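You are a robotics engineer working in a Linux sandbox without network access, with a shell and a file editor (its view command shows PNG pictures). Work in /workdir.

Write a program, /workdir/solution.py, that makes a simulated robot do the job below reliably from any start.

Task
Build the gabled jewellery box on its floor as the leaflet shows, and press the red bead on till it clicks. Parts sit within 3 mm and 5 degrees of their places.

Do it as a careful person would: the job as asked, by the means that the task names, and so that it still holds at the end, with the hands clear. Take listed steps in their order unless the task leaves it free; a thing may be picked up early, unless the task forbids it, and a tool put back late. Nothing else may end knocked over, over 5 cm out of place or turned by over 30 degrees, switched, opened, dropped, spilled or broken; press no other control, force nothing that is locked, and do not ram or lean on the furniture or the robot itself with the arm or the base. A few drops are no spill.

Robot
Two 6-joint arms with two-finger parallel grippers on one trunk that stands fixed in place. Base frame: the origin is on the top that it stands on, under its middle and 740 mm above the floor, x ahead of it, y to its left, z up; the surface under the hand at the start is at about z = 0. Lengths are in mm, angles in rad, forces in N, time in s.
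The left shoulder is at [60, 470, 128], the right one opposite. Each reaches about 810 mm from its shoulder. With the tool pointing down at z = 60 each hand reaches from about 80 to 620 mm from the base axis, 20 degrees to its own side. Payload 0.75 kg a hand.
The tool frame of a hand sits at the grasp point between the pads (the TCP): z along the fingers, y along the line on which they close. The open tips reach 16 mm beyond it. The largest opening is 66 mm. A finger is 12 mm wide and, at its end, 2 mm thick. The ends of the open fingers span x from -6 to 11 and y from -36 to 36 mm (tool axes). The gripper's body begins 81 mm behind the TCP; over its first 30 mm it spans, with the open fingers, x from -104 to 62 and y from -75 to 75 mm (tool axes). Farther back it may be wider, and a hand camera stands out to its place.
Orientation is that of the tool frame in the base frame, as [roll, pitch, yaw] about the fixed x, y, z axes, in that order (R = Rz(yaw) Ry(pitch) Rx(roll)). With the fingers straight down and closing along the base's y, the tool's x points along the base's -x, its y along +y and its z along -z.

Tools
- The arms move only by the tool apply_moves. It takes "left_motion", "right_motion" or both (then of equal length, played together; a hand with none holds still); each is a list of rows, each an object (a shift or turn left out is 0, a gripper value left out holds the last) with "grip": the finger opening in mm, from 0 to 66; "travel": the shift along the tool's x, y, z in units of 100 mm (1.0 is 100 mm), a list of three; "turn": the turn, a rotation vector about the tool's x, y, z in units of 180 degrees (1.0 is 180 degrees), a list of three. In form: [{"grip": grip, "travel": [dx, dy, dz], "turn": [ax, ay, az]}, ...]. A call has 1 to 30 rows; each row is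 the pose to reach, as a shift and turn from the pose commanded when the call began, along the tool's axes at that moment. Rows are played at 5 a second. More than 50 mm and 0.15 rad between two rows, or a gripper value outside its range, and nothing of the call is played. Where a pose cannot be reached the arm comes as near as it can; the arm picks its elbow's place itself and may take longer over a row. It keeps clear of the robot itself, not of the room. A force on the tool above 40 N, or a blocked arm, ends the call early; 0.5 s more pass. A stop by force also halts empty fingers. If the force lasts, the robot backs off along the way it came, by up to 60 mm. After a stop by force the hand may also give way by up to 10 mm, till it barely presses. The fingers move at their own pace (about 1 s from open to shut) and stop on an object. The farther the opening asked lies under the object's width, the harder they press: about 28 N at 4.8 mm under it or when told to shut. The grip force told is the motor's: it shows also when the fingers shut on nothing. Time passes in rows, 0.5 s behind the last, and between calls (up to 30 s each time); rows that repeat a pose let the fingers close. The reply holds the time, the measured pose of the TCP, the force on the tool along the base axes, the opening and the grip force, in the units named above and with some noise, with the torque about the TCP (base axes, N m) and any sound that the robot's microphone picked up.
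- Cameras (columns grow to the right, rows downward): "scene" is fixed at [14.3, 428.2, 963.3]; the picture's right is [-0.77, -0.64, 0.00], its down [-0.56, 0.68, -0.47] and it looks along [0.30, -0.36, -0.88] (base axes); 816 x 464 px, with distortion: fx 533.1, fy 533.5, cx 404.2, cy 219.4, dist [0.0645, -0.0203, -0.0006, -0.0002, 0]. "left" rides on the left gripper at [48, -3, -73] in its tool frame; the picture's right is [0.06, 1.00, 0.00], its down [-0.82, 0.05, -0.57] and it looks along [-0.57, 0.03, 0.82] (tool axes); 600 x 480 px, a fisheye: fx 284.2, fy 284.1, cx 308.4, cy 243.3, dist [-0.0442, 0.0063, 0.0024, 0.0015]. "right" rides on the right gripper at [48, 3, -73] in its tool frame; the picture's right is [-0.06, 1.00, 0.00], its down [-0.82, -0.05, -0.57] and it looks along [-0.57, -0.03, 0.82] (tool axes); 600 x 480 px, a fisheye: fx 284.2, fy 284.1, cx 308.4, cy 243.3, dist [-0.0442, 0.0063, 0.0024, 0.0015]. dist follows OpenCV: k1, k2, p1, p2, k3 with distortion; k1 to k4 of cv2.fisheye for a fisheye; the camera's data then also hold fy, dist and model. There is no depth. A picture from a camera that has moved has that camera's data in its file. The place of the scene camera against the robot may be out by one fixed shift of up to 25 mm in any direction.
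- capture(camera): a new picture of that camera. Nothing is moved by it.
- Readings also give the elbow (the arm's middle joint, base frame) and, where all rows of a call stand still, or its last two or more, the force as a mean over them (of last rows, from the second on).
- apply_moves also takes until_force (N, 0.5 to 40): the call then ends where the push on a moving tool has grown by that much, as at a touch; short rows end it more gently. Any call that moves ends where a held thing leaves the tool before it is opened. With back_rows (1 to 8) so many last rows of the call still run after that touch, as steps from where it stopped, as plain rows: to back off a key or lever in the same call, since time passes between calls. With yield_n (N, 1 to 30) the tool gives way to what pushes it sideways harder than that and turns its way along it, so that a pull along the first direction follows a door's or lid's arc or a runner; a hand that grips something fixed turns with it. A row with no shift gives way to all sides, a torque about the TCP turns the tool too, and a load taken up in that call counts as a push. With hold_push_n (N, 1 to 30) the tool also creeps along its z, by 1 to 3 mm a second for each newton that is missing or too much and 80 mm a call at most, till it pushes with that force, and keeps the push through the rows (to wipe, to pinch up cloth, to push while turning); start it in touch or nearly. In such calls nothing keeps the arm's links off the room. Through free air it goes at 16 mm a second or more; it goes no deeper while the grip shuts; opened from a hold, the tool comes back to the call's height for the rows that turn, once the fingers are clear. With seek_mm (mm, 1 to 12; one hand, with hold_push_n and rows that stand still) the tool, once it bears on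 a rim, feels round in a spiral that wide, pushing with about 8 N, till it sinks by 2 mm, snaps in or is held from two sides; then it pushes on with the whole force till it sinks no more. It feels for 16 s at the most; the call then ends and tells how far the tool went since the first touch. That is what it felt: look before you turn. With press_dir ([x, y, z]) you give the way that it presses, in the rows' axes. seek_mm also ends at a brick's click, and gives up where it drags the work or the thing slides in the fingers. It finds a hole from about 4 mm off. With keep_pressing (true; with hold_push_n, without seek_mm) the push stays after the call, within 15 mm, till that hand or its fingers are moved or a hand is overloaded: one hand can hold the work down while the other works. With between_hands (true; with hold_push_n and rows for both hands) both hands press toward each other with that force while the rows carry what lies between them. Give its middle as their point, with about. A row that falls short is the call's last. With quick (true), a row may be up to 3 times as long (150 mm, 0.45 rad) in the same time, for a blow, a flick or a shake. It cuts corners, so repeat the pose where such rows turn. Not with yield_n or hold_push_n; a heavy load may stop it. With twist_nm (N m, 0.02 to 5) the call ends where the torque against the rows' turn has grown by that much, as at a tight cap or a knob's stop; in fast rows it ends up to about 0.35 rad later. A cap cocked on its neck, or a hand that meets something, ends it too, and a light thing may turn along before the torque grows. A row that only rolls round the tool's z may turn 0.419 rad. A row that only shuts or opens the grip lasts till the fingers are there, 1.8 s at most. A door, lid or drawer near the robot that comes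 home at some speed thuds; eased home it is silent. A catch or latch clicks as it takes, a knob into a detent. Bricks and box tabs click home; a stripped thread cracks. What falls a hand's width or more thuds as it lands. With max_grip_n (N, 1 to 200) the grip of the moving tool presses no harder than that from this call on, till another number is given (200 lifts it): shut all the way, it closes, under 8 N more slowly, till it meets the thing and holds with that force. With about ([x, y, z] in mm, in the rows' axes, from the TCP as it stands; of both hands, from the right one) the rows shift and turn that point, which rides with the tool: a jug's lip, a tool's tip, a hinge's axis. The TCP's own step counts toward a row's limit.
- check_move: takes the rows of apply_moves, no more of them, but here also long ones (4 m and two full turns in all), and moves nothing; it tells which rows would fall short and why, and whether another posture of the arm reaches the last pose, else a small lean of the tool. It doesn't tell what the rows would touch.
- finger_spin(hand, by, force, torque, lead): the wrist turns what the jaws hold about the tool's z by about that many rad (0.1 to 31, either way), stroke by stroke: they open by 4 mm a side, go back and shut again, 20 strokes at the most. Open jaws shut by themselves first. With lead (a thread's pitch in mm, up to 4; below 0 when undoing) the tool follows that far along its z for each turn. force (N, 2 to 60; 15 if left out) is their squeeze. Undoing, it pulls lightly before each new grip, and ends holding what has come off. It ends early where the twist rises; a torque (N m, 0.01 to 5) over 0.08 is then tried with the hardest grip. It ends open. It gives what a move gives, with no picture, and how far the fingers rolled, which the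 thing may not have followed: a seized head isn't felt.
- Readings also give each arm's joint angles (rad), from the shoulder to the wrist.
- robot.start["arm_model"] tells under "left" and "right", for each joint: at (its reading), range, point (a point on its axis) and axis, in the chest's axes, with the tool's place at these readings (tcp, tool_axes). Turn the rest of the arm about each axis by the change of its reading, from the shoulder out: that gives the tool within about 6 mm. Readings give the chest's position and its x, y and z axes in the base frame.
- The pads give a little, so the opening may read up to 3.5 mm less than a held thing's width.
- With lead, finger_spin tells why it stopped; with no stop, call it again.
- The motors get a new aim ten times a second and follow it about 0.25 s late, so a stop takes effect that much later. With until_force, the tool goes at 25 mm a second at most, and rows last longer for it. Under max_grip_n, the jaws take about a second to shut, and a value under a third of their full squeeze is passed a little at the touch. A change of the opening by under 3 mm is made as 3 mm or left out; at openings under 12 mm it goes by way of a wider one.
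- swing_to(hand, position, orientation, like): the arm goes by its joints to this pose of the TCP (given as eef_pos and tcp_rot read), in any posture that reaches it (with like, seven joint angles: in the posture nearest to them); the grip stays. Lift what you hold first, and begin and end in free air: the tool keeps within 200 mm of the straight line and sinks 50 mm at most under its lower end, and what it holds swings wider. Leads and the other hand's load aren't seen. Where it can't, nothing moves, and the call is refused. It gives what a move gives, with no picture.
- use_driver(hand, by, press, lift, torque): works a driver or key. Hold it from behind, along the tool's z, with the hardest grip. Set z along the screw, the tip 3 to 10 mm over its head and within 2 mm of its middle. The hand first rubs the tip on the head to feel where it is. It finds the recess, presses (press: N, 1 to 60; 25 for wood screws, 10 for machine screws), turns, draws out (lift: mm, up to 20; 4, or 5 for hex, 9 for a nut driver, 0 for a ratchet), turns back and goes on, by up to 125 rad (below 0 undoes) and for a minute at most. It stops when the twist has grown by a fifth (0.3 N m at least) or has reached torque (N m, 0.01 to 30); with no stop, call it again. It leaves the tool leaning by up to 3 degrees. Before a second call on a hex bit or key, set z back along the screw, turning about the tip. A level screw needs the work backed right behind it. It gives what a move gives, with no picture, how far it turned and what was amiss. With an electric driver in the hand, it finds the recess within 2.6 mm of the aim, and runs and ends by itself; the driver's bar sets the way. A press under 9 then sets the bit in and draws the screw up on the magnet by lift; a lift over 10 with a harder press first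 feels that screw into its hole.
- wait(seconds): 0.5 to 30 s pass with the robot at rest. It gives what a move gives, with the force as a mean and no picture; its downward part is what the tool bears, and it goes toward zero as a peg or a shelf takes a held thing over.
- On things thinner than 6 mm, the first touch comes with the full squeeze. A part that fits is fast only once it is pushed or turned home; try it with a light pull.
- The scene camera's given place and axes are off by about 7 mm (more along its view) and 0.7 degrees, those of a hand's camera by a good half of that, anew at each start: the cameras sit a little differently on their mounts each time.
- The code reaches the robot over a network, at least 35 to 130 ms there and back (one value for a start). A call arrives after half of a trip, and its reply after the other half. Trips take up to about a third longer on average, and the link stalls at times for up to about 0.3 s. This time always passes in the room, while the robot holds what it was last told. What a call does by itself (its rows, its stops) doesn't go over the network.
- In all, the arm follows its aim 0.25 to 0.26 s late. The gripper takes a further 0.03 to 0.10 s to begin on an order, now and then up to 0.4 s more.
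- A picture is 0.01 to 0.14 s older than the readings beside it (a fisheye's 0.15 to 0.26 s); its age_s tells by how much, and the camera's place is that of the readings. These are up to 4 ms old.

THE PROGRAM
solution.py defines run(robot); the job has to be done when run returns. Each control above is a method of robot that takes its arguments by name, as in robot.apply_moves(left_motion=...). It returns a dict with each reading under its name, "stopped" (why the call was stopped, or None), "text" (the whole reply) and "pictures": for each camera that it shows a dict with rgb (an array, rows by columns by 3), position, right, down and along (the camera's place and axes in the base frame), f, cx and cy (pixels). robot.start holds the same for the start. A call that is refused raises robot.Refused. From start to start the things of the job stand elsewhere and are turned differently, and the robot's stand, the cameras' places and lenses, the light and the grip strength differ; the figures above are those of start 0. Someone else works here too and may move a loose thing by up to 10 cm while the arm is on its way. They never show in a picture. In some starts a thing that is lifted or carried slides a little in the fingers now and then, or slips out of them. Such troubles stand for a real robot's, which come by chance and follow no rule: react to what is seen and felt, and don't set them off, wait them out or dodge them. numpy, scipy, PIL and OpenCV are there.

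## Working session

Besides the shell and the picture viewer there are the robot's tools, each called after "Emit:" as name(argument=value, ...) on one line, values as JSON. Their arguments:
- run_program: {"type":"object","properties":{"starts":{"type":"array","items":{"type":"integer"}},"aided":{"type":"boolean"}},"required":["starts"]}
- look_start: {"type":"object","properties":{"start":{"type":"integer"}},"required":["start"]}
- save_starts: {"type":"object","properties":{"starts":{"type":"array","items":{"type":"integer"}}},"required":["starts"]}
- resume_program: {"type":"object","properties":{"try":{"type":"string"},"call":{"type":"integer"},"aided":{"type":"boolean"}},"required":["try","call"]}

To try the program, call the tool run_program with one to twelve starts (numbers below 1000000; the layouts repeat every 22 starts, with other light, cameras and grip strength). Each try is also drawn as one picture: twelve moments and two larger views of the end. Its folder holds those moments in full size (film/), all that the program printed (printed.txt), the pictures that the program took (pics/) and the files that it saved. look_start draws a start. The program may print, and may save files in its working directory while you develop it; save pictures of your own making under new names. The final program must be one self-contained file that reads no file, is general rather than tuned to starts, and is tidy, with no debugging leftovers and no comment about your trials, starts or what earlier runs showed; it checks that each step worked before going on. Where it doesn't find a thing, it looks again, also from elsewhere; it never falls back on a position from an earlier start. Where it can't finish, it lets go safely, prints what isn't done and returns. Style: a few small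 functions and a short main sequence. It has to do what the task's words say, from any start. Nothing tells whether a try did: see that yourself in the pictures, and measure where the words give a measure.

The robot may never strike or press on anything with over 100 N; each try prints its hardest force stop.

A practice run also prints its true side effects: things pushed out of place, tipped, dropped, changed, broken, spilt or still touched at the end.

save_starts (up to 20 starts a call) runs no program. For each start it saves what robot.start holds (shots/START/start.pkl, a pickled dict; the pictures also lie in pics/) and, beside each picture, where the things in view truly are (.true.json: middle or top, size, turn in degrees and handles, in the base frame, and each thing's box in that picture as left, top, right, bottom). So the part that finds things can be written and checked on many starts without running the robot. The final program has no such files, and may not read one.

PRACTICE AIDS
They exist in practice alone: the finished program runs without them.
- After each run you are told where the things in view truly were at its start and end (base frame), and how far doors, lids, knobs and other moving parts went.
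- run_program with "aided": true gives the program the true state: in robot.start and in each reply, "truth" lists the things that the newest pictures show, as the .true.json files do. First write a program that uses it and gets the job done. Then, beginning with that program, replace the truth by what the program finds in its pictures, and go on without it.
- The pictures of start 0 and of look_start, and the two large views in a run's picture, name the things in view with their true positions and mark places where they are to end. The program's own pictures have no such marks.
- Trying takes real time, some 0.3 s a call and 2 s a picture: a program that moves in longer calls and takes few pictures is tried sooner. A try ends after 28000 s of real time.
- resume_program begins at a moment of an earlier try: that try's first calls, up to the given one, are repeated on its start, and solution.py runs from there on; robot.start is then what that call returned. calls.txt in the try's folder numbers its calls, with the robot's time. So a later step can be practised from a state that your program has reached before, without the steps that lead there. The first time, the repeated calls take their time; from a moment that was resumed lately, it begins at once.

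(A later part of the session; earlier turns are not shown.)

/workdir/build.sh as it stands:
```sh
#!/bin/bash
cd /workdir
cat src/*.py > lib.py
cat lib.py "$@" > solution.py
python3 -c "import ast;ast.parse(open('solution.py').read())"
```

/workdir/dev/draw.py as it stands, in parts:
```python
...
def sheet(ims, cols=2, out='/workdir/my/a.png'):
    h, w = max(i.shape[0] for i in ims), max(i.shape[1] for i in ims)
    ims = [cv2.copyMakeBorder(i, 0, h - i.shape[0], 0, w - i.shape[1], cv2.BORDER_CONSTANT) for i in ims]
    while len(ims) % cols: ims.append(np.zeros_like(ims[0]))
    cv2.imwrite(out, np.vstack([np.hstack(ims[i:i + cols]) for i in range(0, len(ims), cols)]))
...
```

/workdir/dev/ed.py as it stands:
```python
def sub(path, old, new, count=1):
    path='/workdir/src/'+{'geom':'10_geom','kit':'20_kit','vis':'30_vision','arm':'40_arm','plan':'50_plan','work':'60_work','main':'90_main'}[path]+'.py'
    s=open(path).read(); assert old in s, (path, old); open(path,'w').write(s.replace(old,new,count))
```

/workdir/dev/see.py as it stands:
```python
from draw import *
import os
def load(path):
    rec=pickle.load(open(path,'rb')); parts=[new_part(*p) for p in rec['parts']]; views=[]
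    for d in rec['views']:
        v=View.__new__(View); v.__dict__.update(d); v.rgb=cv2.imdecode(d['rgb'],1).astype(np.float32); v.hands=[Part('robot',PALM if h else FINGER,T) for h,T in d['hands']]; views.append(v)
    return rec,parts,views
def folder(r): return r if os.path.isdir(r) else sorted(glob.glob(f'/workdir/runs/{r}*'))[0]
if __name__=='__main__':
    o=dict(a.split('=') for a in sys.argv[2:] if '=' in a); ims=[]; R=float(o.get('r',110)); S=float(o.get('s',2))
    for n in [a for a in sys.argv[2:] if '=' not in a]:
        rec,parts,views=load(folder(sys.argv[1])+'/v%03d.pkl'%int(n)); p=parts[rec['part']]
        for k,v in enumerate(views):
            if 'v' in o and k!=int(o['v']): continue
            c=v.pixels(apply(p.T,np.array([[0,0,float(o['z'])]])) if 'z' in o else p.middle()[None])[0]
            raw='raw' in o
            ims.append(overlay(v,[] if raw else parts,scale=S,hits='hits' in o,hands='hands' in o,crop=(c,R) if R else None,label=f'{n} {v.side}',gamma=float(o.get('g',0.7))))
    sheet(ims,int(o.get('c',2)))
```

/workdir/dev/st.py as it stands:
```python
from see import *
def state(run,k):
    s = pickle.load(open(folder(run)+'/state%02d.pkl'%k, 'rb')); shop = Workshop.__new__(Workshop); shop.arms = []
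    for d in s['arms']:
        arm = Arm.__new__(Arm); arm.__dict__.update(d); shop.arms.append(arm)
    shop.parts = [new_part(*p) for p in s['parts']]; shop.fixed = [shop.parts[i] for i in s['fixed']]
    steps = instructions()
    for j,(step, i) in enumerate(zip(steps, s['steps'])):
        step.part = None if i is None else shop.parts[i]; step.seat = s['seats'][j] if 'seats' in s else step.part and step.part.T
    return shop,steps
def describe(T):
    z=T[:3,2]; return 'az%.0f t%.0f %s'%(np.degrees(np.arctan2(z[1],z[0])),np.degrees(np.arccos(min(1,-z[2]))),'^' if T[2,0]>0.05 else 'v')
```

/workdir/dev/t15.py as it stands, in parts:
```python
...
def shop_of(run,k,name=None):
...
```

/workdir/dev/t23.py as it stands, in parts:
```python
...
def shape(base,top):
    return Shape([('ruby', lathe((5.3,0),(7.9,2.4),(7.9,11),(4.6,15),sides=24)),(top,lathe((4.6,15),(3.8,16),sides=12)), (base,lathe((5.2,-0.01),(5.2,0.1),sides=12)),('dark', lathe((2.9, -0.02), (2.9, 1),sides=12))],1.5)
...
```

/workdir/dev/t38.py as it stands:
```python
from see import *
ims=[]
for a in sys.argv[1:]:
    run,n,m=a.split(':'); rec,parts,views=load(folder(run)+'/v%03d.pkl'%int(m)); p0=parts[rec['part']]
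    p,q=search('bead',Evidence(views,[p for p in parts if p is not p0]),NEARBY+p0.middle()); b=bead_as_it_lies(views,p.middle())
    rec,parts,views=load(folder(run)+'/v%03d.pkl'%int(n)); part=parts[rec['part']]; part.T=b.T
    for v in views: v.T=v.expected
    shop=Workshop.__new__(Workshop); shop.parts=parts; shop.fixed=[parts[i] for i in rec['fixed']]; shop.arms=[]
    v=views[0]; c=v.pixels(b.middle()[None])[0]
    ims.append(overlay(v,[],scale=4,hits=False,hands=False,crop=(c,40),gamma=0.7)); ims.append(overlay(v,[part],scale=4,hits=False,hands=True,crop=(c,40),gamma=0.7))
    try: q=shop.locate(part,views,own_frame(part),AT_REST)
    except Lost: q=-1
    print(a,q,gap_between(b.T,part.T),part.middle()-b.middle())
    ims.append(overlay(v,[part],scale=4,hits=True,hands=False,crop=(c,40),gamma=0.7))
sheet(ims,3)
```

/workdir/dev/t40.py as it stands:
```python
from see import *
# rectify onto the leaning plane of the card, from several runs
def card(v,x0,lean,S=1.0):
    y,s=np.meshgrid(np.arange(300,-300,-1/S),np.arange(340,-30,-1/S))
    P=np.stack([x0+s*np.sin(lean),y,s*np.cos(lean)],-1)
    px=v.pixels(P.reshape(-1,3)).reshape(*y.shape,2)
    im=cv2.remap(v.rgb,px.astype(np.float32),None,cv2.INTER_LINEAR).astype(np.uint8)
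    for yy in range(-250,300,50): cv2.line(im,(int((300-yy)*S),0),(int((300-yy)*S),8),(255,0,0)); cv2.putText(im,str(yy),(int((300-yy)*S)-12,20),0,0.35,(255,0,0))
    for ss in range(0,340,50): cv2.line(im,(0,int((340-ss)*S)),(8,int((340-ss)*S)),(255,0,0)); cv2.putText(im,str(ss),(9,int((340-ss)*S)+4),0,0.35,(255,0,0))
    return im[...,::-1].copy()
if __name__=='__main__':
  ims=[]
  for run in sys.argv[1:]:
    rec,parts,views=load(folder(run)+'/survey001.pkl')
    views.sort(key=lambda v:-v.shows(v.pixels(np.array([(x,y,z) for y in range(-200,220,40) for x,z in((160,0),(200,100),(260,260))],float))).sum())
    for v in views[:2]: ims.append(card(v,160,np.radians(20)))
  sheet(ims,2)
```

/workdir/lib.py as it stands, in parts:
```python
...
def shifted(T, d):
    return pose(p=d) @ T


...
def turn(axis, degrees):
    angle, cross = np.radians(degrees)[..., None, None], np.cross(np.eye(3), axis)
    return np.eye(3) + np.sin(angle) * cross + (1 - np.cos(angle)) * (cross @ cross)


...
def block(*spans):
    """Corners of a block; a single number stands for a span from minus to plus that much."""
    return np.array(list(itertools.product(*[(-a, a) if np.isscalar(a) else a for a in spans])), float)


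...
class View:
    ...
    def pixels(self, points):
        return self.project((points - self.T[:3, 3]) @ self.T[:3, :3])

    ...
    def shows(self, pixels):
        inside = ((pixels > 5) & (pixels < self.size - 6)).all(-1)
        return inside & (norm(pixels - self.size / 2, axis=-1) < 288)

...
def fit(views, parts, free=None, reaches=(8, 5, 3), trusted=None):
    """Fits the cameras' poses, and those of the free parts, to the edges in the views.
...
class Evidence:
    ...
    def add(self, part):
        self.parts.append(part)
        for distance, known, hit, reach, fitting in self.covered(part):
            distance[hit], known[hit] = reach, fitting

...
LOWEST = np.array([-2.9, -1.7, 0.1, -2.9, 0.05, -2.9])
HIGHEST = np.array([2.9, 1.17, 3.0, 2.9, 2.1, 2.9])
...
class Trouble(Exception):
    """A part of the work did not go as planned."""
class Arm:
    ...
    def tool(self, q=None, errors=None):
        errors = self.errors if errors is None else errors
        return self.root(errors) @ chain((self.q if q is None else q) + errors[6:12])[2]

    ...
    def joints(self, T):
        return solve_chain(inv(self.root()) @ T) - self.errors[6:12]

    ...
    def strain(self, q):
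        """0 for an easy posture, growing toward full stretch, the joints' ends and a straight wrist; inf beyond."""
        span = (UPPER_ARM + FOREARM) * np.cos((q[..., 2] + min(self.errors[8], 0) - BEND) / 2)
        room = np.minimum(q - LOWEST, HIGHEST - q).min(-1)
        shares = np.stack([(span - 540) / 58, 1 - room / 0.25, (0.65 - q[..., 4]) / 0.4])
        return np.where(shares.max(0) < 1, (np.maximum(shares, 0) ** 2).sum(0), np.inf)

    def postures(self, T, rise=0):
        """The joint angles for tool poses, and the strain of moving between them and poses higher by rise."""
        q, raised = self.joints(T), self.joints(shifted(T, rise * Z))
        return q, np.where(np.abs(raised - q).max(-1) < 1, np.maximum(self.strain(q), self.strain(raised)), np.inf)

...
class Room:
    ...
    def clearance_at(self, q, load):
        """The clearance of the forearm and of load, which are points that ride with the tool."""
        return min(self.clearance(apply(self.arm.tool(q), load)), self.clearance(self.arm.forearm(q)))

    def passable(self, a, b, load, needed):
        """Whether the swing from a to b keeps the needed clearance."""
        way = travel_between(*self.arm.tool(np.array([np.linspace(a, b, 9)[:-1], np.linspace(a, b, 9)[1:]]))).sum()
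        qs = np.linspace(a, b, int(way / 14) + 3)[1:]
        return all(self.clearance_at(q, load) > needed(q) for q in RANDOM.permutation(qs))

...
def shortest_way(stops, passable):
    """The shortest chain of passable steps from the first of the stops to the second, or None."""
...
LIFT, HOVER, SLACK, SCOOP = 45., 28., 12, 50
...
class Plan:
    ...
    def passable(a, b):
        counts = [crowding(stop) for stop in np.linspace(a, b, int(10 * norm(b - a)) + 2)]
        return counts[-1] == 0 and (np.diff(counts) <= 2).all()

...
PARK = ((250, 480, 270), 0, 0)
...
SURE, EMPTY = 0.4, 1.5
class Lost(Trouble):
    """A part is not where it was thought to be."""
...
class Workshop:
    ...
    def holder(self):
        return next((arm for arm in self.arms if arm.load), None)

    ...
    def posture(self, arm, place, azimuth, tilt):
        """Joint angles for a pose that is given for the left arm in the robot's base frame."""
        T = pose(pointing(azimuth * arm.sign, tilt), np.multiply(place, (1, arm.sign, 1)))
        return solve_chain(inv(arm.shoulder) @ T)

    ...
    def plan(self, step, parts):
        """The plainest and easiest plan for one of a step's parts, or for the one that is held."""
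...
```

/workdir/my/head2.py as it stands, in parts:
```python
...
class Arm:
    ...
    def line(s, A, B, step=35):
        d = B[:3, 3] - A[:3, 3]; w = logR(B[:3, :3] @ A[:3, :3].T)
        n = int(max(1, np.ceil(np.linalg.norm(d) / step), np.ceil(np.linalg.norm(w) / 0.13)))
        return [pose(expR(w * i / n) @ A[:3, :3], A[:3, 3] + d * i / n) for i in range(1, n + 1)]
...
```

View /workdir/my/a.png

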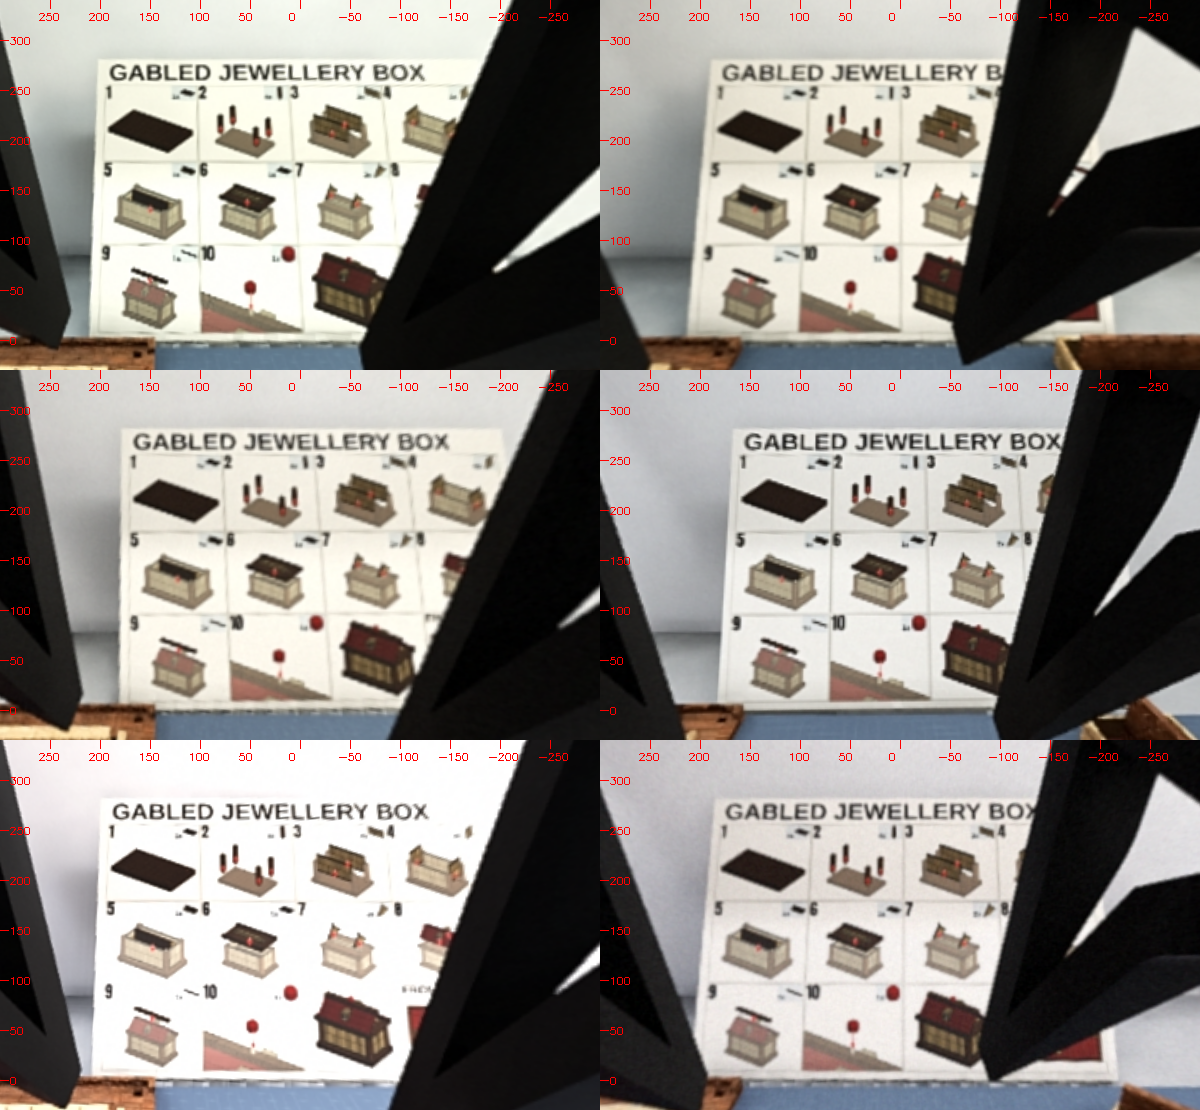

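```bash
cd /workdir/dev && export OMP_NUM_THREADS=1 && cat > t41.py <<'E'
from t40 import *
def rect(v,x0,lean,y0=0,yaw=0,y=None,s=None):
    y,s=np.meshgrid(np.arange(200,-200,-2.),np.arange(280,10,-2.))
    P=np.stack([s*np.sin(lean),y,s*np.cos(lean)],-1)@turn(Z,yaw).T+[x0,y0,0]
    px=v.pixels(P.reshape(-1,3)); g=cv2.remap(v.rgb.mean(2),px.reshape(*y.shape,2).astype(np.float32),None,cv2.INTER_LINEAR)
    ok=v.shows(px).reshape(y.shape)&(cv2.erode(cv2.dilate(g,np.ones((21,21))),np.ones((35,35)))>70)
    g=gaussian_filter(g,1.5)-gaussian_filter(g,8)
    return g,ok
def ncc(a,b,ok): return (a*b*ok).sum()/np.sqrt((a*a*ok).sum()*(b*b*ok).sum()+1e-9)
from scipy.optimize import minimize
ref=None
runs=sorted(glob.glob('/workdir/runs/04[02]*')+glob.glob('/workdir/runs/03[0789]*'),reverse=True); done=set()
for run in runs:
    lay=int(run.split('start')[1])%22
    if lay in done or not os.path.exists(run+'/survey001.pkl'): continue
    done.add(lay)
    rec,parts,views=load(run+'/survey001.pkl')
    views=sorted(views,key=lambda v:-rect(v,160,0.4)[1].sum())[:4]
    if ref is None:
        def cost(x):
            R=[rect(v,x[0],x[1]/100,0,x[2]) for v in views]
            return -sum(ncc(a[0],b[0],a[1]&b[1]) for a,b in itertools.combinations(R,2))
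        x=min((minimize(cost,[x0,40,0],method='Nelder-Mead',options=dict(initial_simplex=np.array([x0,40,0])+np.vstack([0*X,np.diag([5,4,1])]),xatol=0.1)) for x0 in (150,165)),key=lambda r:r.fun); print(x.x,x.fun)
        x=x.x; R=[rect(v,x[0],x[1]/100,0,x[2]) for v in views]; ref=(sum(g*ok for g,ok in R)/(sum(ok for g,ok in R)+1e-6),sum(ok for g,ok in R)>0); X0=x
        sheet([card(v,x[0],x[1]/100) for v in views],2)
    def cost(x): return -np.mean([ncc(g,ref[0],ok&ref[1]) for g,ok in (rect(v,x[0],x[1]/100,x[3],x[2]) for v in views)])
    x=min(([X0[0]+dx,X0[1],0,y0] for y0 in range(-60,61,10) for dx in(-20,0,20)),key=cost)
    r=minimize(cost,x,method='Nelder-Mead',options=dict(initial_simplex=np.array(x)+np.vstack([np.zeros(4),np.diag([5,2,1,5])]),xatol=0.2,fatol=0.01))
    print(lay,r.x,'%.2f'%r.fun,flush=True)
E
timeout 560 python3 t41.py
```

```text
[155.25  51.16   0.63] -5.80595588684082
4 [155.36  51.12   0.54   0.06] -0.99
3 [155.33  51.42   1.24  39.73] -0.94
2 [152.11  51.54  -0.29  29.68] -0.98
1 [164.94  51.29  -1.18  48.41] -0.97
0 [152.34  51.36  -0.42  29.73] -0.97
19 [154.07  51.24  -0.89  27.52] -0.97
9 [155.42  51.6   -1.2   10.91] -0.97
12 [156.38  51.21   0.69  -5.71] -0.97
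5 [154.86  51.39  -0.73  13.91] -0.97
13 [151.98  51.36  -0.14  29.71] -0.97
17 [158.62  51.52  -1.74  43.25] -0.97
14 [151.97  51.46  -0.56  37.36] -0.97
11 [155.21  51.33  -1.44 -13.54] -0.93
10 [151.75  51.51   0.43  63.83] -0.96
6 [162.66  51.1    0.67  41.04] -0.96
```

View /workdir/my/a.png

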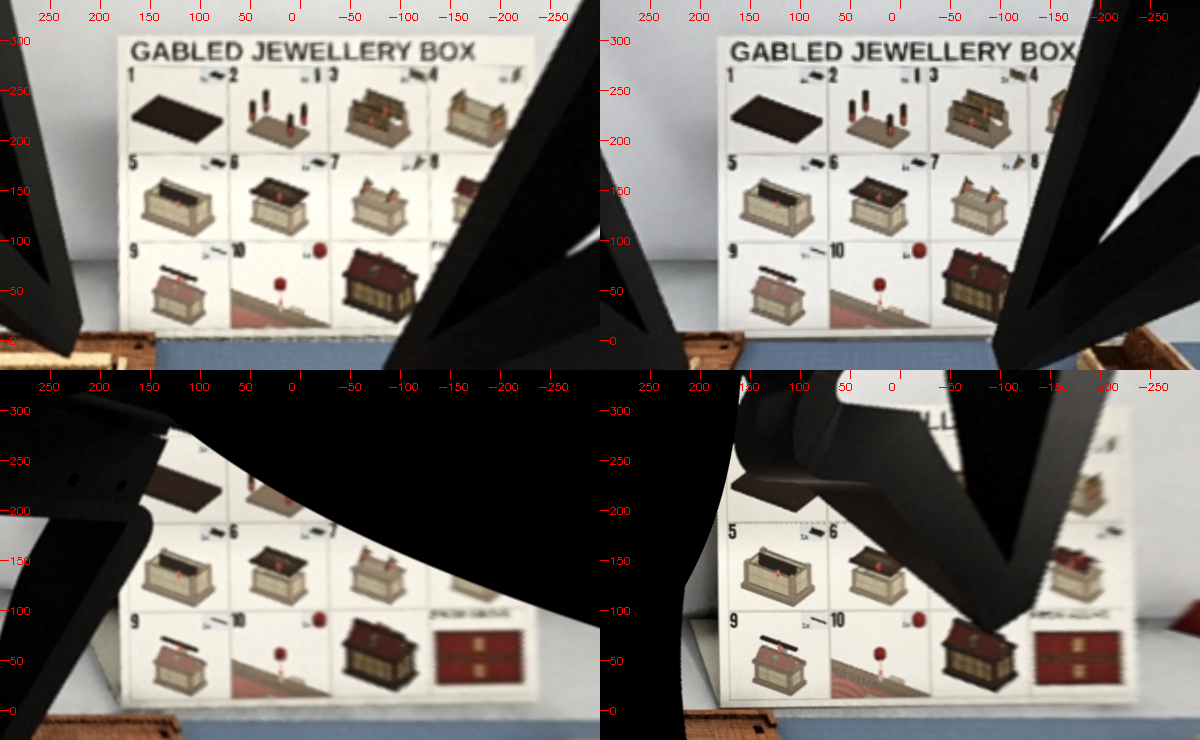

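```bash
cd /workdir
for s in 22 23 25 26 19; do echo "== $s"; grep "STEP" runs/042_start$s/log.txt | awk '{printf "%s:%s ", $4, $1}'; echo; grep -c "stir" runs/042_start$s/log.txt; done; SKIP="grip|slide|shift|sink|bear" W=170 dev/lg 042_start22 | awk '/STEP 15/,0'; grep -B4 -A6 "TROUBLE Lost('the panel" runs/042_start22/log.txt | cut -c1-200
```

```text
== 22
0:46 1:87 2:126 3:168 4:205 5:261 6:326 7:418 8:481 9:554 10:606 11:649 12:693 13:820 14:857 15:918 16:1060 
0
== 23
0:46 1:87 2:133 3:175 4:212 5:272 6:337 7:433 8:492 9:565 10:618 11:693 12:737 13:833 14:870 15:948 16:1057 
5
== 25
0:46 1:103 2:141 3:191 4:228 5:288 6:353 7:412 8:471 9:544 10:630 11:679 12:727 13:814 14:858 15:917 16:1006 
5
== 26
0:46 1:87 2:131 3:173 4:214 5:282 6:346 7:435 8:490 9:567 10:619 11:660 12:704 13:797 14:835 15:889 16:1139 
2
== 19
0:46 1:83 2:122 3:169 4:210 5:266 6:322 7:382 8:443 9:517 10:578 11:624 12:668 13:769 14:806 15:857 16:943 
0
918 STEP 15 bead
929 v168 INSPECT q0.90 [-135.0 382.1 20.2] up [0.00 -0.01 1.00] gain [630] cpu 336
929 PLAN seat bead left from [-135 382 20] az-90 t30 pad [0 0 12]  -> [0 0 180] az-60 t30 cost 1.47 cpu 336
933 v169 q0.38 d12.9/8.8  0.65/0.8
933 TROUBLE Trouble('the bead has moved') reach_for <- take <- carry_out [-134 385 78] [-91 -411 271]
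933 TROUBLE Lost('the bead is out of reach') plan [-134 385 78] [-91 -411 271]
945 v170 INSPECT q0.88 [-135.0 382.1 20.3] up [0.01 0.00 1.00] gain [714] cpu 343
955 v171 INSPECT q0.77 [-135.3 382.2 20.2] up [0.00 0.01 1.00] gain [598] cpu 348
955 PLAN seat bead left from [-135 382 20] az-90 t30 pad [0 0 12]  -> [0 0 180] az-60 t30 cost 1.48 cpu 348
959 v172 q0.27 d14.9/4.9  0.64/0.8
959 TROUBLE Trouble('the bead has moved') reach_for <- take <- carry_out [-134 385 78] [-92 -411 271]
959 TROUBLE Lost('the bead is out of reach') plan [-134 385 78] [-92 -411 271]
960 REFUSED swing_to it found no way there; nothing moved
961 REFUSED swing_to it found no way there; nothing moved
973 v173 INSPECT q0.78 [-135.1 382.3 20.3] up [-0.00 -0.00 1.00] gain [667] cpu 356
984 v174 INSPECT q0.90 [-135.1 382.0 20.2] up [-0.00 0.00 1.00] gain [629] cpu 360
984 PLAN seat bead left from [-135 382 20] az-90 t30 pad [0 0 12]  -> [0 0 180] az-60 t30 cost 1.47 cpu 360
989 v175 q0.32 d1.2/0.1  0.63/0.8
996 watch [-66 -180 254] az70 t55
999 v176 q0.85 d0.8/0.6 [0.3 -1.1 29.9][0.4 -0.0 -0.1] 0.84/0.5 0.68/0.2
1003 v177 q0.72 d0.2/0.0 [1.2 -3.9 2.6][0.7 0.5 -0.1] 0.78/0.4 0.64/0.3
1007 v178 q0.78 d0.3/0.0 [-0.1 0.8 11.8][0.6 0.5 -0.0] 0.79/0.4 0.69/0.4
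1011 v179 q0.75 d0.4/0.0 [0.1 0.9 3.3][0.6 0.5 0.0] 0.76/0.7 0.65/0.3
1015 v180 q0.57 d0.4/0.1 [-0.8 0.1 -5.2][0.8 0.6 -0.0] 0.72/0.2 0.62/0.4
1019 v181 q0.54 d0.1/0.2 [-0.7 -0.5 -8.1][0.4 0.3 0.0] 0.68/0.2 0.59/0.3
1024 v182 q0.44 d1.3/0.1 [-0.2 0.8 -7.8][-0.0 -0.1 -0.0] 0.81/0.5 0.65/0.3
1037 v183 q0.43 d1.0/0.1 [-0.5 -0.5 -8.3][-0.1 -0.0 0.0] 0.73/0.7 0.75/0.4 0.76/0.3
1037 PLAN press bead right from [0 0 181] az60 t15 pad [-2 -1 24]  -> [0 0 181] az60 t15 cost 0.41 cpu 372
1041 v184 q0.40 d0.5/0.0 [-1.0 -0.6 -8.3][-0.0 0.0 0.0] 0.74/0.7
1054 >> apply_moves None right joints allow a turn about the tool's z of: [3.142, -2.793] | heard: snap
1060 STEP 16 end
 718   844   v134 INSPECT panel q0.85 [-157.6 242.5 25.0] up [-0.00 -0.00 1.00] gain [38433 36372] cpu 252
 718   844 PLAN put down panel left from [-36 240 25] az-180 t10 pad [3 0 16]  -> [-30 225 24] az30 t10 cost 0.69 cpu 254
 719   854     grip l 34.0 gap 34.1 moved [0.0 -0.9 0.0][-0.1 -0.1 0.0]
 723   860   v135 panel q-1.00 d0.0/0.0  0.50/0.6
 723   860 TROUBLE Lost('the panel is not where it was') locate <- locate <- reach_for <- take <- carry_out [-33 240 83] [-91 -410 270]
 724   862     grip l 66 gap 66.0 moved [-0.1 0.4 -0.8][0.1 -0.0 -0.0]
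 733   875   v136 INSPECT panel q0.94 [22.0 202.2 25.0] up [0.01 0.00 1.00] gain [28049 26815] cpu 265
 734   884     grip l 66 gap 66.0 moved [-0.7 0.7 -0.3][0.0 0.0 -0.1]
 744   900   v137 INSPECT panel q0.93 [22.0 202.3 25.1] up [0.00 0.00 1.00] gain [37005 35373] cpu 276
 744   900 PLAN put down panel left from [22 202 25] az179 t5 pad [3 0 16]  -> [-30 225 24] az30 t5 cost 0.65 cpu 278
 745   912     grip l 34.0 gap 34.1 moved [-1.4 -0.9 0.3][-0.3 -0.1 -0.7]
```

```bash
cd /workdir/dev && export OMP_NUM_THREADS=1 && python3 t38.py 042_start22:169:168 042_start22:172:171 042_start22:175:174
```

```text
042_start22:169:168 0.5066666666666666 (np.float64(8.300702249495261), np.float64(58.550439991153816)) [-0.09 -5.79 -7.13]
042_start22:172:171 0.46499999999999997 (np.float64(11.808330129830878), np.float64(3.0939704699831325)) [ 0.05 -7.55 -9.01]
042_start22:175:174 0.3448275862068966 (np.float64(1.1787504344810151), np.float64(0.1064775007319176)) [ 0.09  1.13 -0.33]
```

View /workdir/my/a.png

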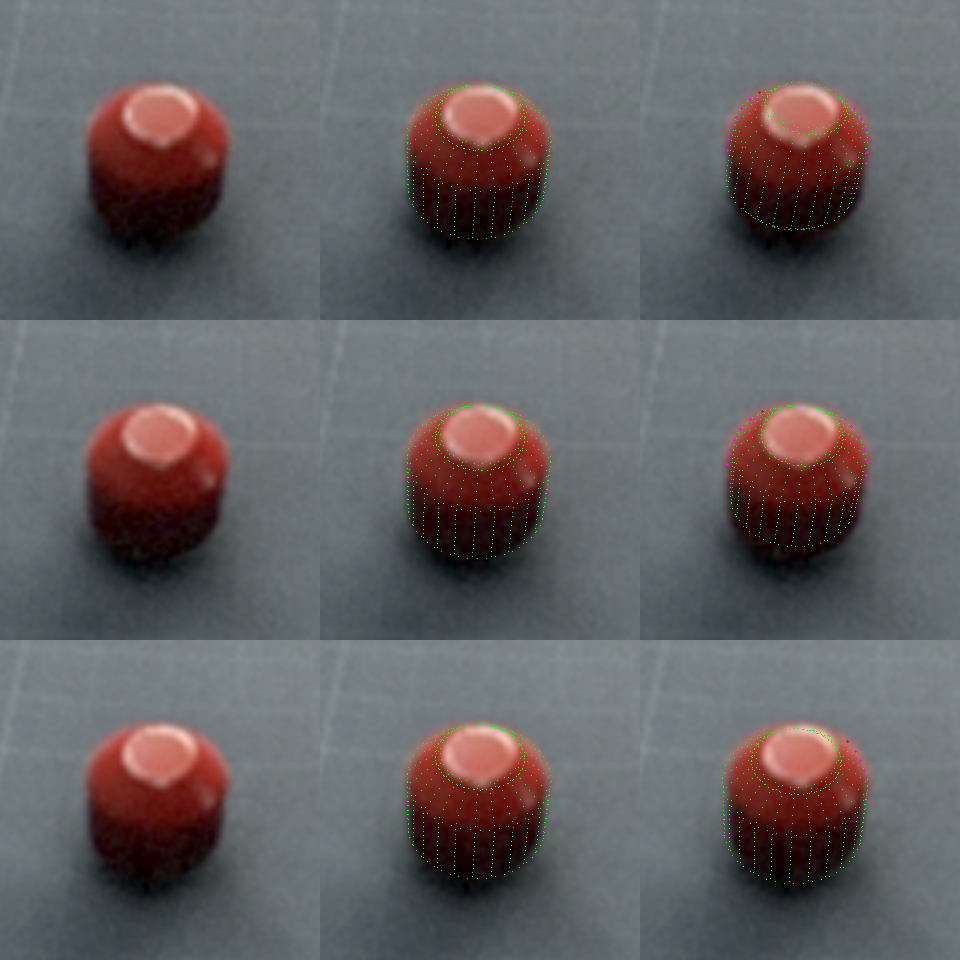

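```bash
cd /workdir/dev && cat > e1.py <<'E'
from ed import sub
sub('work', """        A bead shows few of its edges between the fingers, so there less is asked of a near fit.
        \"\"\"
        credit = 0.5 * SURE if part.kind == 'bead' and self.holder() else 0
""", """        The bead shows few of its edges, for glare, shadow and fingers, so less is asked of a near fit to it.
        \"\"\"
        credit = 0.5 * SURE if part.kind == 'bead' else 0
""")
sub('work', """raise Trouble(f'the {part.kind} has moved')""", """raise Lost(part, 'has moved')""")
E
python3 e1.py; cat t15.py; cat t_plan.py | head -40; cat t16.py
```

```text
from st import *
import importlib.util
def shop_of(run,k,name=None):
    s = pickle.load(open(folder(run)+'/'+(name or 'state%02d.pkl'%k), 'rb')); shop = Workshop.__new__(Workshop); shop.arms = []
    shop.parts = [new_part(*p) for p in s['parts']]; shop.fixed = [shop.parts[i] for i in s['fixed']]; shop.unsure=set(); shop.strays=set()
    for d in s['arms']:
        arm = Arm.__new__(Arm); arm.__dict__.update(dict(opening=66,setbacks=0),**d); shop.arms.append(arm); arm.load=None if arm.load is None else shop.parts[arm.load]
    steps = instructions()
    for j,(step, i) in enumerate(zip(steps, s['steps'])):
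        step.part = None if i is None else shop.parts[i]; step.seat = s['seats'][j] if 'seats' in s else step.part and step.part.T
    return shop,steps
def show(p,shop):
    g=p.grasp
    return f"{p.purpose} {p.arm.side} from {'hand' if p.arm.load else 'OTHER' if shop.holder() else describe(p.part.T@g.start)} pad {apply(g.held,PAD[None])[0].round()} {'SCOOP %.0f'%gap_between(g.start,g.held)[1] if g.opening==SCOOP else ''} "+('' if p.goal is None else f"-> {new_part(p.part.kind,p.goal).middle().round()} {describe(p.goal@g.held)}")+f" c{p.cost:.2f}"
if __name__=='__main__':
    for kind in PINCHES:
        t=time.time(); print(kind,len(usual_grasps(kind)),len(all_grasps(kind)),len(scoops(kind)),'%.1fs'%(time.time()-t))
    for k in range(16):
        shop,steps=shop_of(sys.argv[1],k); step=steps[k]; t=time.time()
        parts=[p for p in shop.parts if p.kind==step.kind and p not in shop.fixed]
        p=shop.plan(step,parts); t=time.time()-t
        can=[direct_plan([Holds(Room(a,shop.without(p.part)),p.part,usual_grasps(step.kind))],step.goals,step.depth+HOVER) for a in shop.arms]
        print(k,step.kind,show(p,shop),'%.1fs'%t,['%.1f'%c.cost if c else '-' for c in can])
from draw import *
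class Fake:
    def __init__(s, st): s.start = st
def world(s):
    tr=truth(s); ox=max(x['centre'][0]-95 for x in tr if 'post' in x['name'])
    parts=standing_parts()
    for t in tr:
        k=t['name'].split()[-1]
        if k in ('insert','panel','beam','bead','frame'):
            sh=SHAPES[k]; R=turn(Z,t['yaw']+90); c=np.array(t['centre'])-[ox,-70,0]
            if t['tilt']>60: R=R@turn(X,90)
            p=new_part(k,pose(R,c)@pose(p=-(sh.low+sh.high)/2))
            if 0<t['tilt']<60:
                best=None
                for a in range(0,360,5):
                    T=pose(turn(turn(Z,a)@X,t['tilt'])@R,c)@pose(p=-(sh.low+sh.high)/2); P=apply(T,sh.points); pen=(ground(P)-P[:,2]).max()
                    if best is None or pen<best[0]: best=(pen,T)
                p.T=best[1]
            parts.append(p)
    st=pickle.load(open(f'/workdir/shots/{s}/start.pkl','rb'))
    arms=[Arm(Fake(st),x) for x in('left','right')]
    for a in arms:
        a.errors[0]=350-ox; a.q=a.joints(pose(pointing(0,0),(250-ox,480*a.sign+70,270)))
    return parts,arms,ox
def describe(T):
    z=T[:3,2]; return 'az%4.0f t%3.0f cam%s'%(np.degrees(np.arctan2(z[1],z[0])),np.degrees(np.arccos(min(1,-z[2]))),'^' if T[2,0]>0.05 else 'v')
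if __name__=='__main__':
  for s in map(int,sys.argv[1:]):
    parts,arms,ox=world(s); steps=instructions(); done=[]
    for step in steps:
        t0=time.time(); opts=[]
        for p in parts:
            if p.kind==step.kind and p not in done:
                rooms=[Room(a,[x for x in parts if x is not p]) for a in arms]
                opts.append((direct_plan(rooms,p,step.goals,step.depth+25),p))
        txt=' | '.join('-' if pl is None else '%.2f'%pl.cost for pl,p in opts)
        ok=[o for o in opts if o[0]]
        if ok:
            pl,p=min(ok,key=lambda o:o[0].cost); txt+='   '+pl.arm.side+' pick '+describe(p.T@pl.grasp)+' put '+describe(pl.goal@pl.grasp)
        else:
"""plan-only recovery: t16.py RUN STEP N"""
from t15 import *
rng=np.random.default_rng(int(sys.argv[4]) if len(sys.argv)>4 else 0); k=int(sys.argv[2]); V=len(sys.argv)>5
LASTQ=[]; _r=Room.route
def route(self,goal,load):
    r=_r(self,goal,load); a=self.arm
    if r is None: LASTQ.append([(q.round(2),[round(t.query(P)[0].min()) for P in (apply(a.tool(q),load),a.forearm(q)) for t in (self.things,self.robot,self.own_base)]) for q in (a.q,goal)])
    return r
Room.route=route
def lay(shop,part):
    room=Room(shop.arms[0],shop.without(part))
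    while True:
        A=attitudes(part.kind); R=turn(Z,rng.uniform(0,360))@A[rng.integers(len(A))]
        if part.kind in PLATES and rng.random()<.5: R=turn(X,180)@R
        lo,hi=(-330,0) if part.kind in PLATES else (-250,350)
        T=pose(R,(rng.uniform(-200,90),rng.uniform(lo,hi),0))@pose(p=-(part.shape.low+part.shape.high)/2); P=apply(T,part.shape.points); g=ground(P)
        if np.ptp(g)>0 or g.max()>12: continue
        T=shifted(T,(g-P[:,2]).max()*Z); P=apply(T,part.shape.points); P=P[P[:,2]>g.max()+3]
        if room.things.query(P)[0].min()>2.6: return T
for trial in range(int(sys.argv[3])):
    shop,steps=shop_of(sys.argv[1],k); step=steps[k]
    for a in shop.arms: a.q=shop.posture(a,*PARK); a.gap=66; a.swing=lambda q,a=a: setattr(a,'q',q)
    part=[p for p in shop.parts if p.kind==step.kind and p not in shop.fixed][0]; part.T=lay(shop,part); t=time.time(); out=[]
    line=f'{part.kind} {part.middle().round()} up {part.T[2,:3].round(1)}:'
    try:
      for it in range(7):
        p=shop.plan(step,[part]); out.append(show(p,shop) if V else p.purpose+('H' if p.meeting is not None else 'S' if p.grasp.opening==SCOOP else '')+p.arm.side[0]+' %.1f'%p.cost); arm,giver=p.arm,shop.holder()
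        if not arm.load:
            shop.park(arm if giver else shop.other(arm))
            if giver: shop.travel(giver,giver.joints(p.meeting@giver.grasp))
            T=part.T@p.grasp.start; way=-T[:3,2] if giver else way_out(T); arm.gap=p.grasp.opening; shop.travel(arm,arm.joints(shifted(T,LIFT*way)))
            if p.purpose=='drag': part.T=p.goal; arm.q=arm.joints(shifted(p.goal@p.grasp.held,LIFT*Z)); continue
            arm.load,arm.grasp,arm.gap,arm.opening=part,p.grasp.held,p.grasp.width,p.grasp.width+SLACK
            arm.q=arm.joints(T if giver else shifted(T,(LIFT+30*(p.grasp.opening==SCOOP))*Z)); part.T=arm.tool()@inv(arm.grasp)
            if giver: giver.load=None; giver.q=giver.joints(giver.tool()@pose(p=-LIFT*Z))
        shop.park(shop.other(arm))
        if p.purpose=='seat': shop.travel(arm,arm.joints(shifted(p.goal,(step.depth+HOVER)*Z)@arm.grasp)); break
        if p.purpose=="put down": shop.travel(arm,arm.joints(shifted(p.goal,LIFT*Z)@arm.grasp)); arm.load=None; part.T=p.goal
        else: shop.travel(arm,arm.joints(meeting_places(shop.room(arm),part,arm.grasp,40)[0][0]@arm.grasp))
    except Trouble as e: import traceback; out.append('!! '+str(e)+str([f.lineno for f in traceback.extract_tb(e.__traceback__)][:1])); pickle.dump(LASTQ,open('/tmp/q.pkl','wb')); print(LASTQ[-1:])
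    print(line,(' | ' if not V else '\n    ').join(out),'%.0fs'%(time.time()-t),flush=True)
```

```bash
cd /workdir/dev && export OMP_NUM_THREADS=1 && cat > t42.py <<'E'
"""carry routes: t42.py RUN.. ; draws top and side view"""
from t15 import *
ims=[]
for run in sys.argv[1:]:
    top=np.full((900,560,3),255,np.uint8); side=np.full((900,400,3),255,np.uint8)
    f=lambda p:(int(300+p[0]),int(450-p[1])); g=lambda p:(int(20+p[2]),int(450-p[1]))
    cv2.rectangle(top,f((-165,420)),f((135,-420)),(0,0,0)); cv2.rectangle(top,f((-56,95)),f((56,-95)),(0,0,0))
    for z in (0,100,200,300): cv2.line(side,g((0,450,z)),g((0,-450,z)),(200,200,200))
    for k in range(16):
        shop,steps=shop_of(run,k); step=steps[k]
        parts=[p for p in shop.parts if p.kind==step.kind and p not in shop.fixed]
        for a in shop.arms: a.q=shop.posture(a,*PARK); a.gap=66
        p=shop.plan(step,parts); arm=p.arm; part=p.part
        arm.load,arm.grasp,arm.gap=part,p.grasp.held,p.grasp.width; arm.q=arm.joints(shifted(part.T@arm.grasp,LIFT*Z))
        goal=arm.joints(shifted(p.goal,(step.depth+HOVER if p.purpose=='seat' else LIFT)*Z)@arm.grasp); t=time.time()
        r=shop.route(arm,goal); t=time.time()-t; qs=[arm.q]+r
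        Q=np.vstack([np.linspace(a,b,20) for a,b in zip(qs,qs[1:])]); P=(arm.tool(Q)@inv(arm.grasp)@inv(part.shape.centred))[:,:3,3]
        col=tuple(int(c) for c in cv2.applyColorMap(np.uint8([[k*16]]),cv2.COLORMAP_HSV)[0,0]*0.8)
        for a,b in zip(P,P[1:]): cv2.line(top,f(a),f(b),col,2); cv2.line(side,g(a),g(b),col,2)
        cv2.putText(top,str(k),f(P[0]),0,0.5,col,1)
        print(k,step.kind[:5],len(r),'z%.0f/%.0f x%.0f..%.0f L%.0f %.1fs;'%(P[:,2].mean(),P[:,2].max(),P[:,0].min(),P[:,0].max(),norm(np.diff(P,axis=0),axis=1).sum(),t),end=' ')
    print(); ims.append(cv2.resize(np.hstack([top,side]),None,fx=.6,fy=.6,interpolation=cv2.INTER_AREA))
sheet(ims,2)
E
cd ..; ./build.sh; cd dev; python3 t42.py 042_start22 042_start26; cp ../my/a.png ../my/b.png
cat > e1.py <<'E'
from ed import sub
sub('plan', '''    def route(self, goal, load):
        """Postures to swing through in order to get to goal, or None."""
''', '''    def low_road(self, ends, load):
        """Free postures that bring the tool near the straight line between where it is in two postures."""
        shares, (a, b) = np.arange(0, 1, 0.2)[:, None], self.arm.tool(ends)[:, :3, 3]
        T = self.arm.tool(ends[0] + shares * (ends[1] - ends[0]))
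        T[:, :3, 3] = a + shares * (b - a)
        qs = self.arm.joints(shifted(T[:, None], block((-45, 0, 45), (0,), (-30, 0, 30, 70)))).reshape(-1, 6)
        return [q for q in qs if self.arm.strain(q) < np.inf and self.clearance_at(q, load) > 23]

    def hazards(self, stops):
        """Lengths of the swings between stops, which count more up high, near the board's edges and over the box."""
        qs = np.linspace(stops[:, None], stops[None], 7)
        places = self.arm.tool(qs)[..., :3, 3]
        x, y, z = np.moveaxis(places[1:] + places[:-1], -1, 0) / 2
        harm = z / 60 + np.maximum(abs(x + 30) - 60, 0) / 20 + 3 * ((abs(x) < 80) & (abs(y) < 120))
        return (norm(np.diff(places, axis=0), axis=-1) * harm).sum(0)

    def route(self, goal, load):
        """Postures to swing through in order to get to goal, or None. A part is carried where a fall would do least harm."""
''')
sub('plan', '''        stops = np.vstack([ends, stops[((LOWEST < stops) & (stops < HIGHEST)).all(1)]])
''', '''        stops = np.vstack([ends, stops[((LOWEST < stops) & (stops < HIGHEST)).all(1)]])
        if self.arm.load:
            stops = np.vstack([stops, *self.low_road(ends, load)])
        costs = self.hazards(stops) / 150 if self.arm.load else 0
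''')
sub('plan', 'shortest_way(stops, lambda a, b: self.passable(a, b, load, needed))', 'shortest_way(stops, lambda a, b: self.passable(a, b, load, needed), costs)')
sub('plan', 'def shortest_way(stops, passable):', 'def shortest_way(stops, passable, costs=0):')
sub('plan', 'costs, proven = np.abs(stops - stops[:, None]).max(2) + 0.5, set()', 'costs, proven = costs + np.abs(stops - stops[:, None]).max(2) + 0.5, set()')
E
python3 e1.py; cd ..; ./build.sh; cd dev; python3 t42.py 042_start22 042_start26; python3 -c "
import cv2,numpy as np
cv2.imwrite('/workdir/my/a.png',np.vstack([cv2.imread('/workdir/my/b.png'),cv2.imread('/workdir/my/a.png')]))"
```

```text
0 post 2 z167/210 x-79..97 L661 0.2s; 1 post 2 z214/305 x-64..-14 L742 0.2s; 2 post 2 z154/208 x-11..79 L584 0.2s; 3 post 2 z106/111 x-143..95 L575 0.4s; 4 long  2 z169/202 x-75..41 L345 0.1s; 5 long  2 z137/171 x-133..-41 L276 0.1s; 6 short 1 z150/172 x-75..68 L518 0.1s; 7 short 1 z137/170 x-133..-0 L317 0.1s; 8 inser 2 z203/275 x-89..53 L461 0.3s; 9 frame 2 z140/169 x-0..75 L356 0.2s; 10 gable 3 z177/283 x0..79 L729 1.2s; 11 gable 1 z139/183 x-5..38 L319 0.1s; 12 panel 1 z68/70 x-36..-30 L18 0.1s; 13 panel 2 z229/309 x-158..-10 L694 0.5s; 14 beam 2 z196/258 x-220..0 L372 0.1s; 15 bead 1 z160/217 x-135..18 L466 0.1s; 
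0 post 2 z159/205 x-21..105 L626 0.2s; 1 post 2 z121/145 x-92..-41 L512 0.2s; 2 post 2 z118/142 x-97..41 L437 0.3s; 3 post 2 z123/152 x-41..195 L496 0.2s; 4 long  2 z169/201 x-75..41 L345 0.1s; 5 long  2 z137/171 x-133..-41 L274 0.1s; 6 short 2 z179/220 x-75..13 L509 0.2s; 7 short 1 z145/170 x-133..-0 L326 0.1s; 8 inser 2 z155/184 x-0..27 L297 0.3s; 9 frame 2 z139/169 x0..76 L356 0.2s; 10 gable 2 z156/183 x-6..55 L526 0.5s; 11 gable 1 z136/183 x-0..78 L322 0.1s; 12 panel 1 z69/70 x-55..-36 L24 0.1s; 13 panel 2 z204/304 x-198..-34 L451 0.4s; 14 beam 2 z216/287 x-246..-0 L665 0.4s; 0 post 3 z105/109 x-100..41 L502 0.7s; 1 post 3 z103/105 x-88..-21 L481 0.6s; 2 post 2 z99/110 x-22..41 L337 0.6s; 3 post 2 z103/105 x-41..95 L347 0.6s; 4 long  2 z151/177 x-75..41 L306 0.9s; 5 long  2 z144/170 x-133..-41 L259 0.4s; 6 short 2 z156/179 x-75..2 L468 0.5s; 7 short 2 z129/170 x-133..-0 L323 0.5s; 8 inser 2 z141/166 x-0..53 L287 0.7s; 9 frame 2 z134/157 x-0..73 L312 0.7s; 10 gable 3 z159/193 x-25..70 L475 1.4s; 11 gable 2 z108/183 x-5..26 L322 0.3s; 12 panel 1 z68/70 x-36..-30 L18 0.4s; 13 panel 3 z164/207 x-158..-34 L349 1.0s; 14 beam 3 z132/208 x-220..0 L321 0.4s; 15 bead 3 z142/219 x-135..-0 L469 0.9s; 
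0 post 3 z113/134 x-21..47 L480 0.6s; 1 post 2 z98/105 x-105..-41 L483 0.4s; 2 post 2 z99/109 x-21..41 L336 0.5s; 3 post 2 z103/105 x-41..95 L347 0.5s; 4 long  2 z151/176 x-75..41 L306 0.8s; 5 long  2 z145/170 x-133..-41 L257 0.4s; 6 short 2 z162/184 x-75..7 L468 1.1s; 7 short 2 z131/170 x-133..1 L326 0.4s; 8 inser 2 z148/170 x-0..25 L251 0.6s; 9 frame 2 z134/156 x0..73 L311 0.6s; 10 gable 2 z164/196 x-5..21 L454 1.4s; 11 gable 2 z133/183 x-3..70 L329 0.5s; 12 panel 1 z69/70 x-55..-36 L24 0.4s; 13 panel 5 z169/219 x-198..-34 L346 1.6s; 14 beam 3 z158/221 x-187..-0 L305 0.8s; Traceback (most recent call last):
  File "/workdir/dev/t42.py", line 13, in <module>
    p=shop.plan(step,parts); arm=p.arm; part=p.part
  File "/workdir/lib.py", line 1990, in plan
    raise Lost(parts[0], 'is out of reach')
               ~~~~~^^^
IndexError: list index out of range
Traceback (most recent call last):
  File "/workdir/dev/t42.py", line 13, in <module>
    p=shop.plan(step,parts); arm=p.arm; part=p.part
  File "/workdir/lib.py", line 2009, in plan
    raise Lost(parts[0], 'is out of reach')
               ~~~~~^^^
IndexError: list index out of range
```

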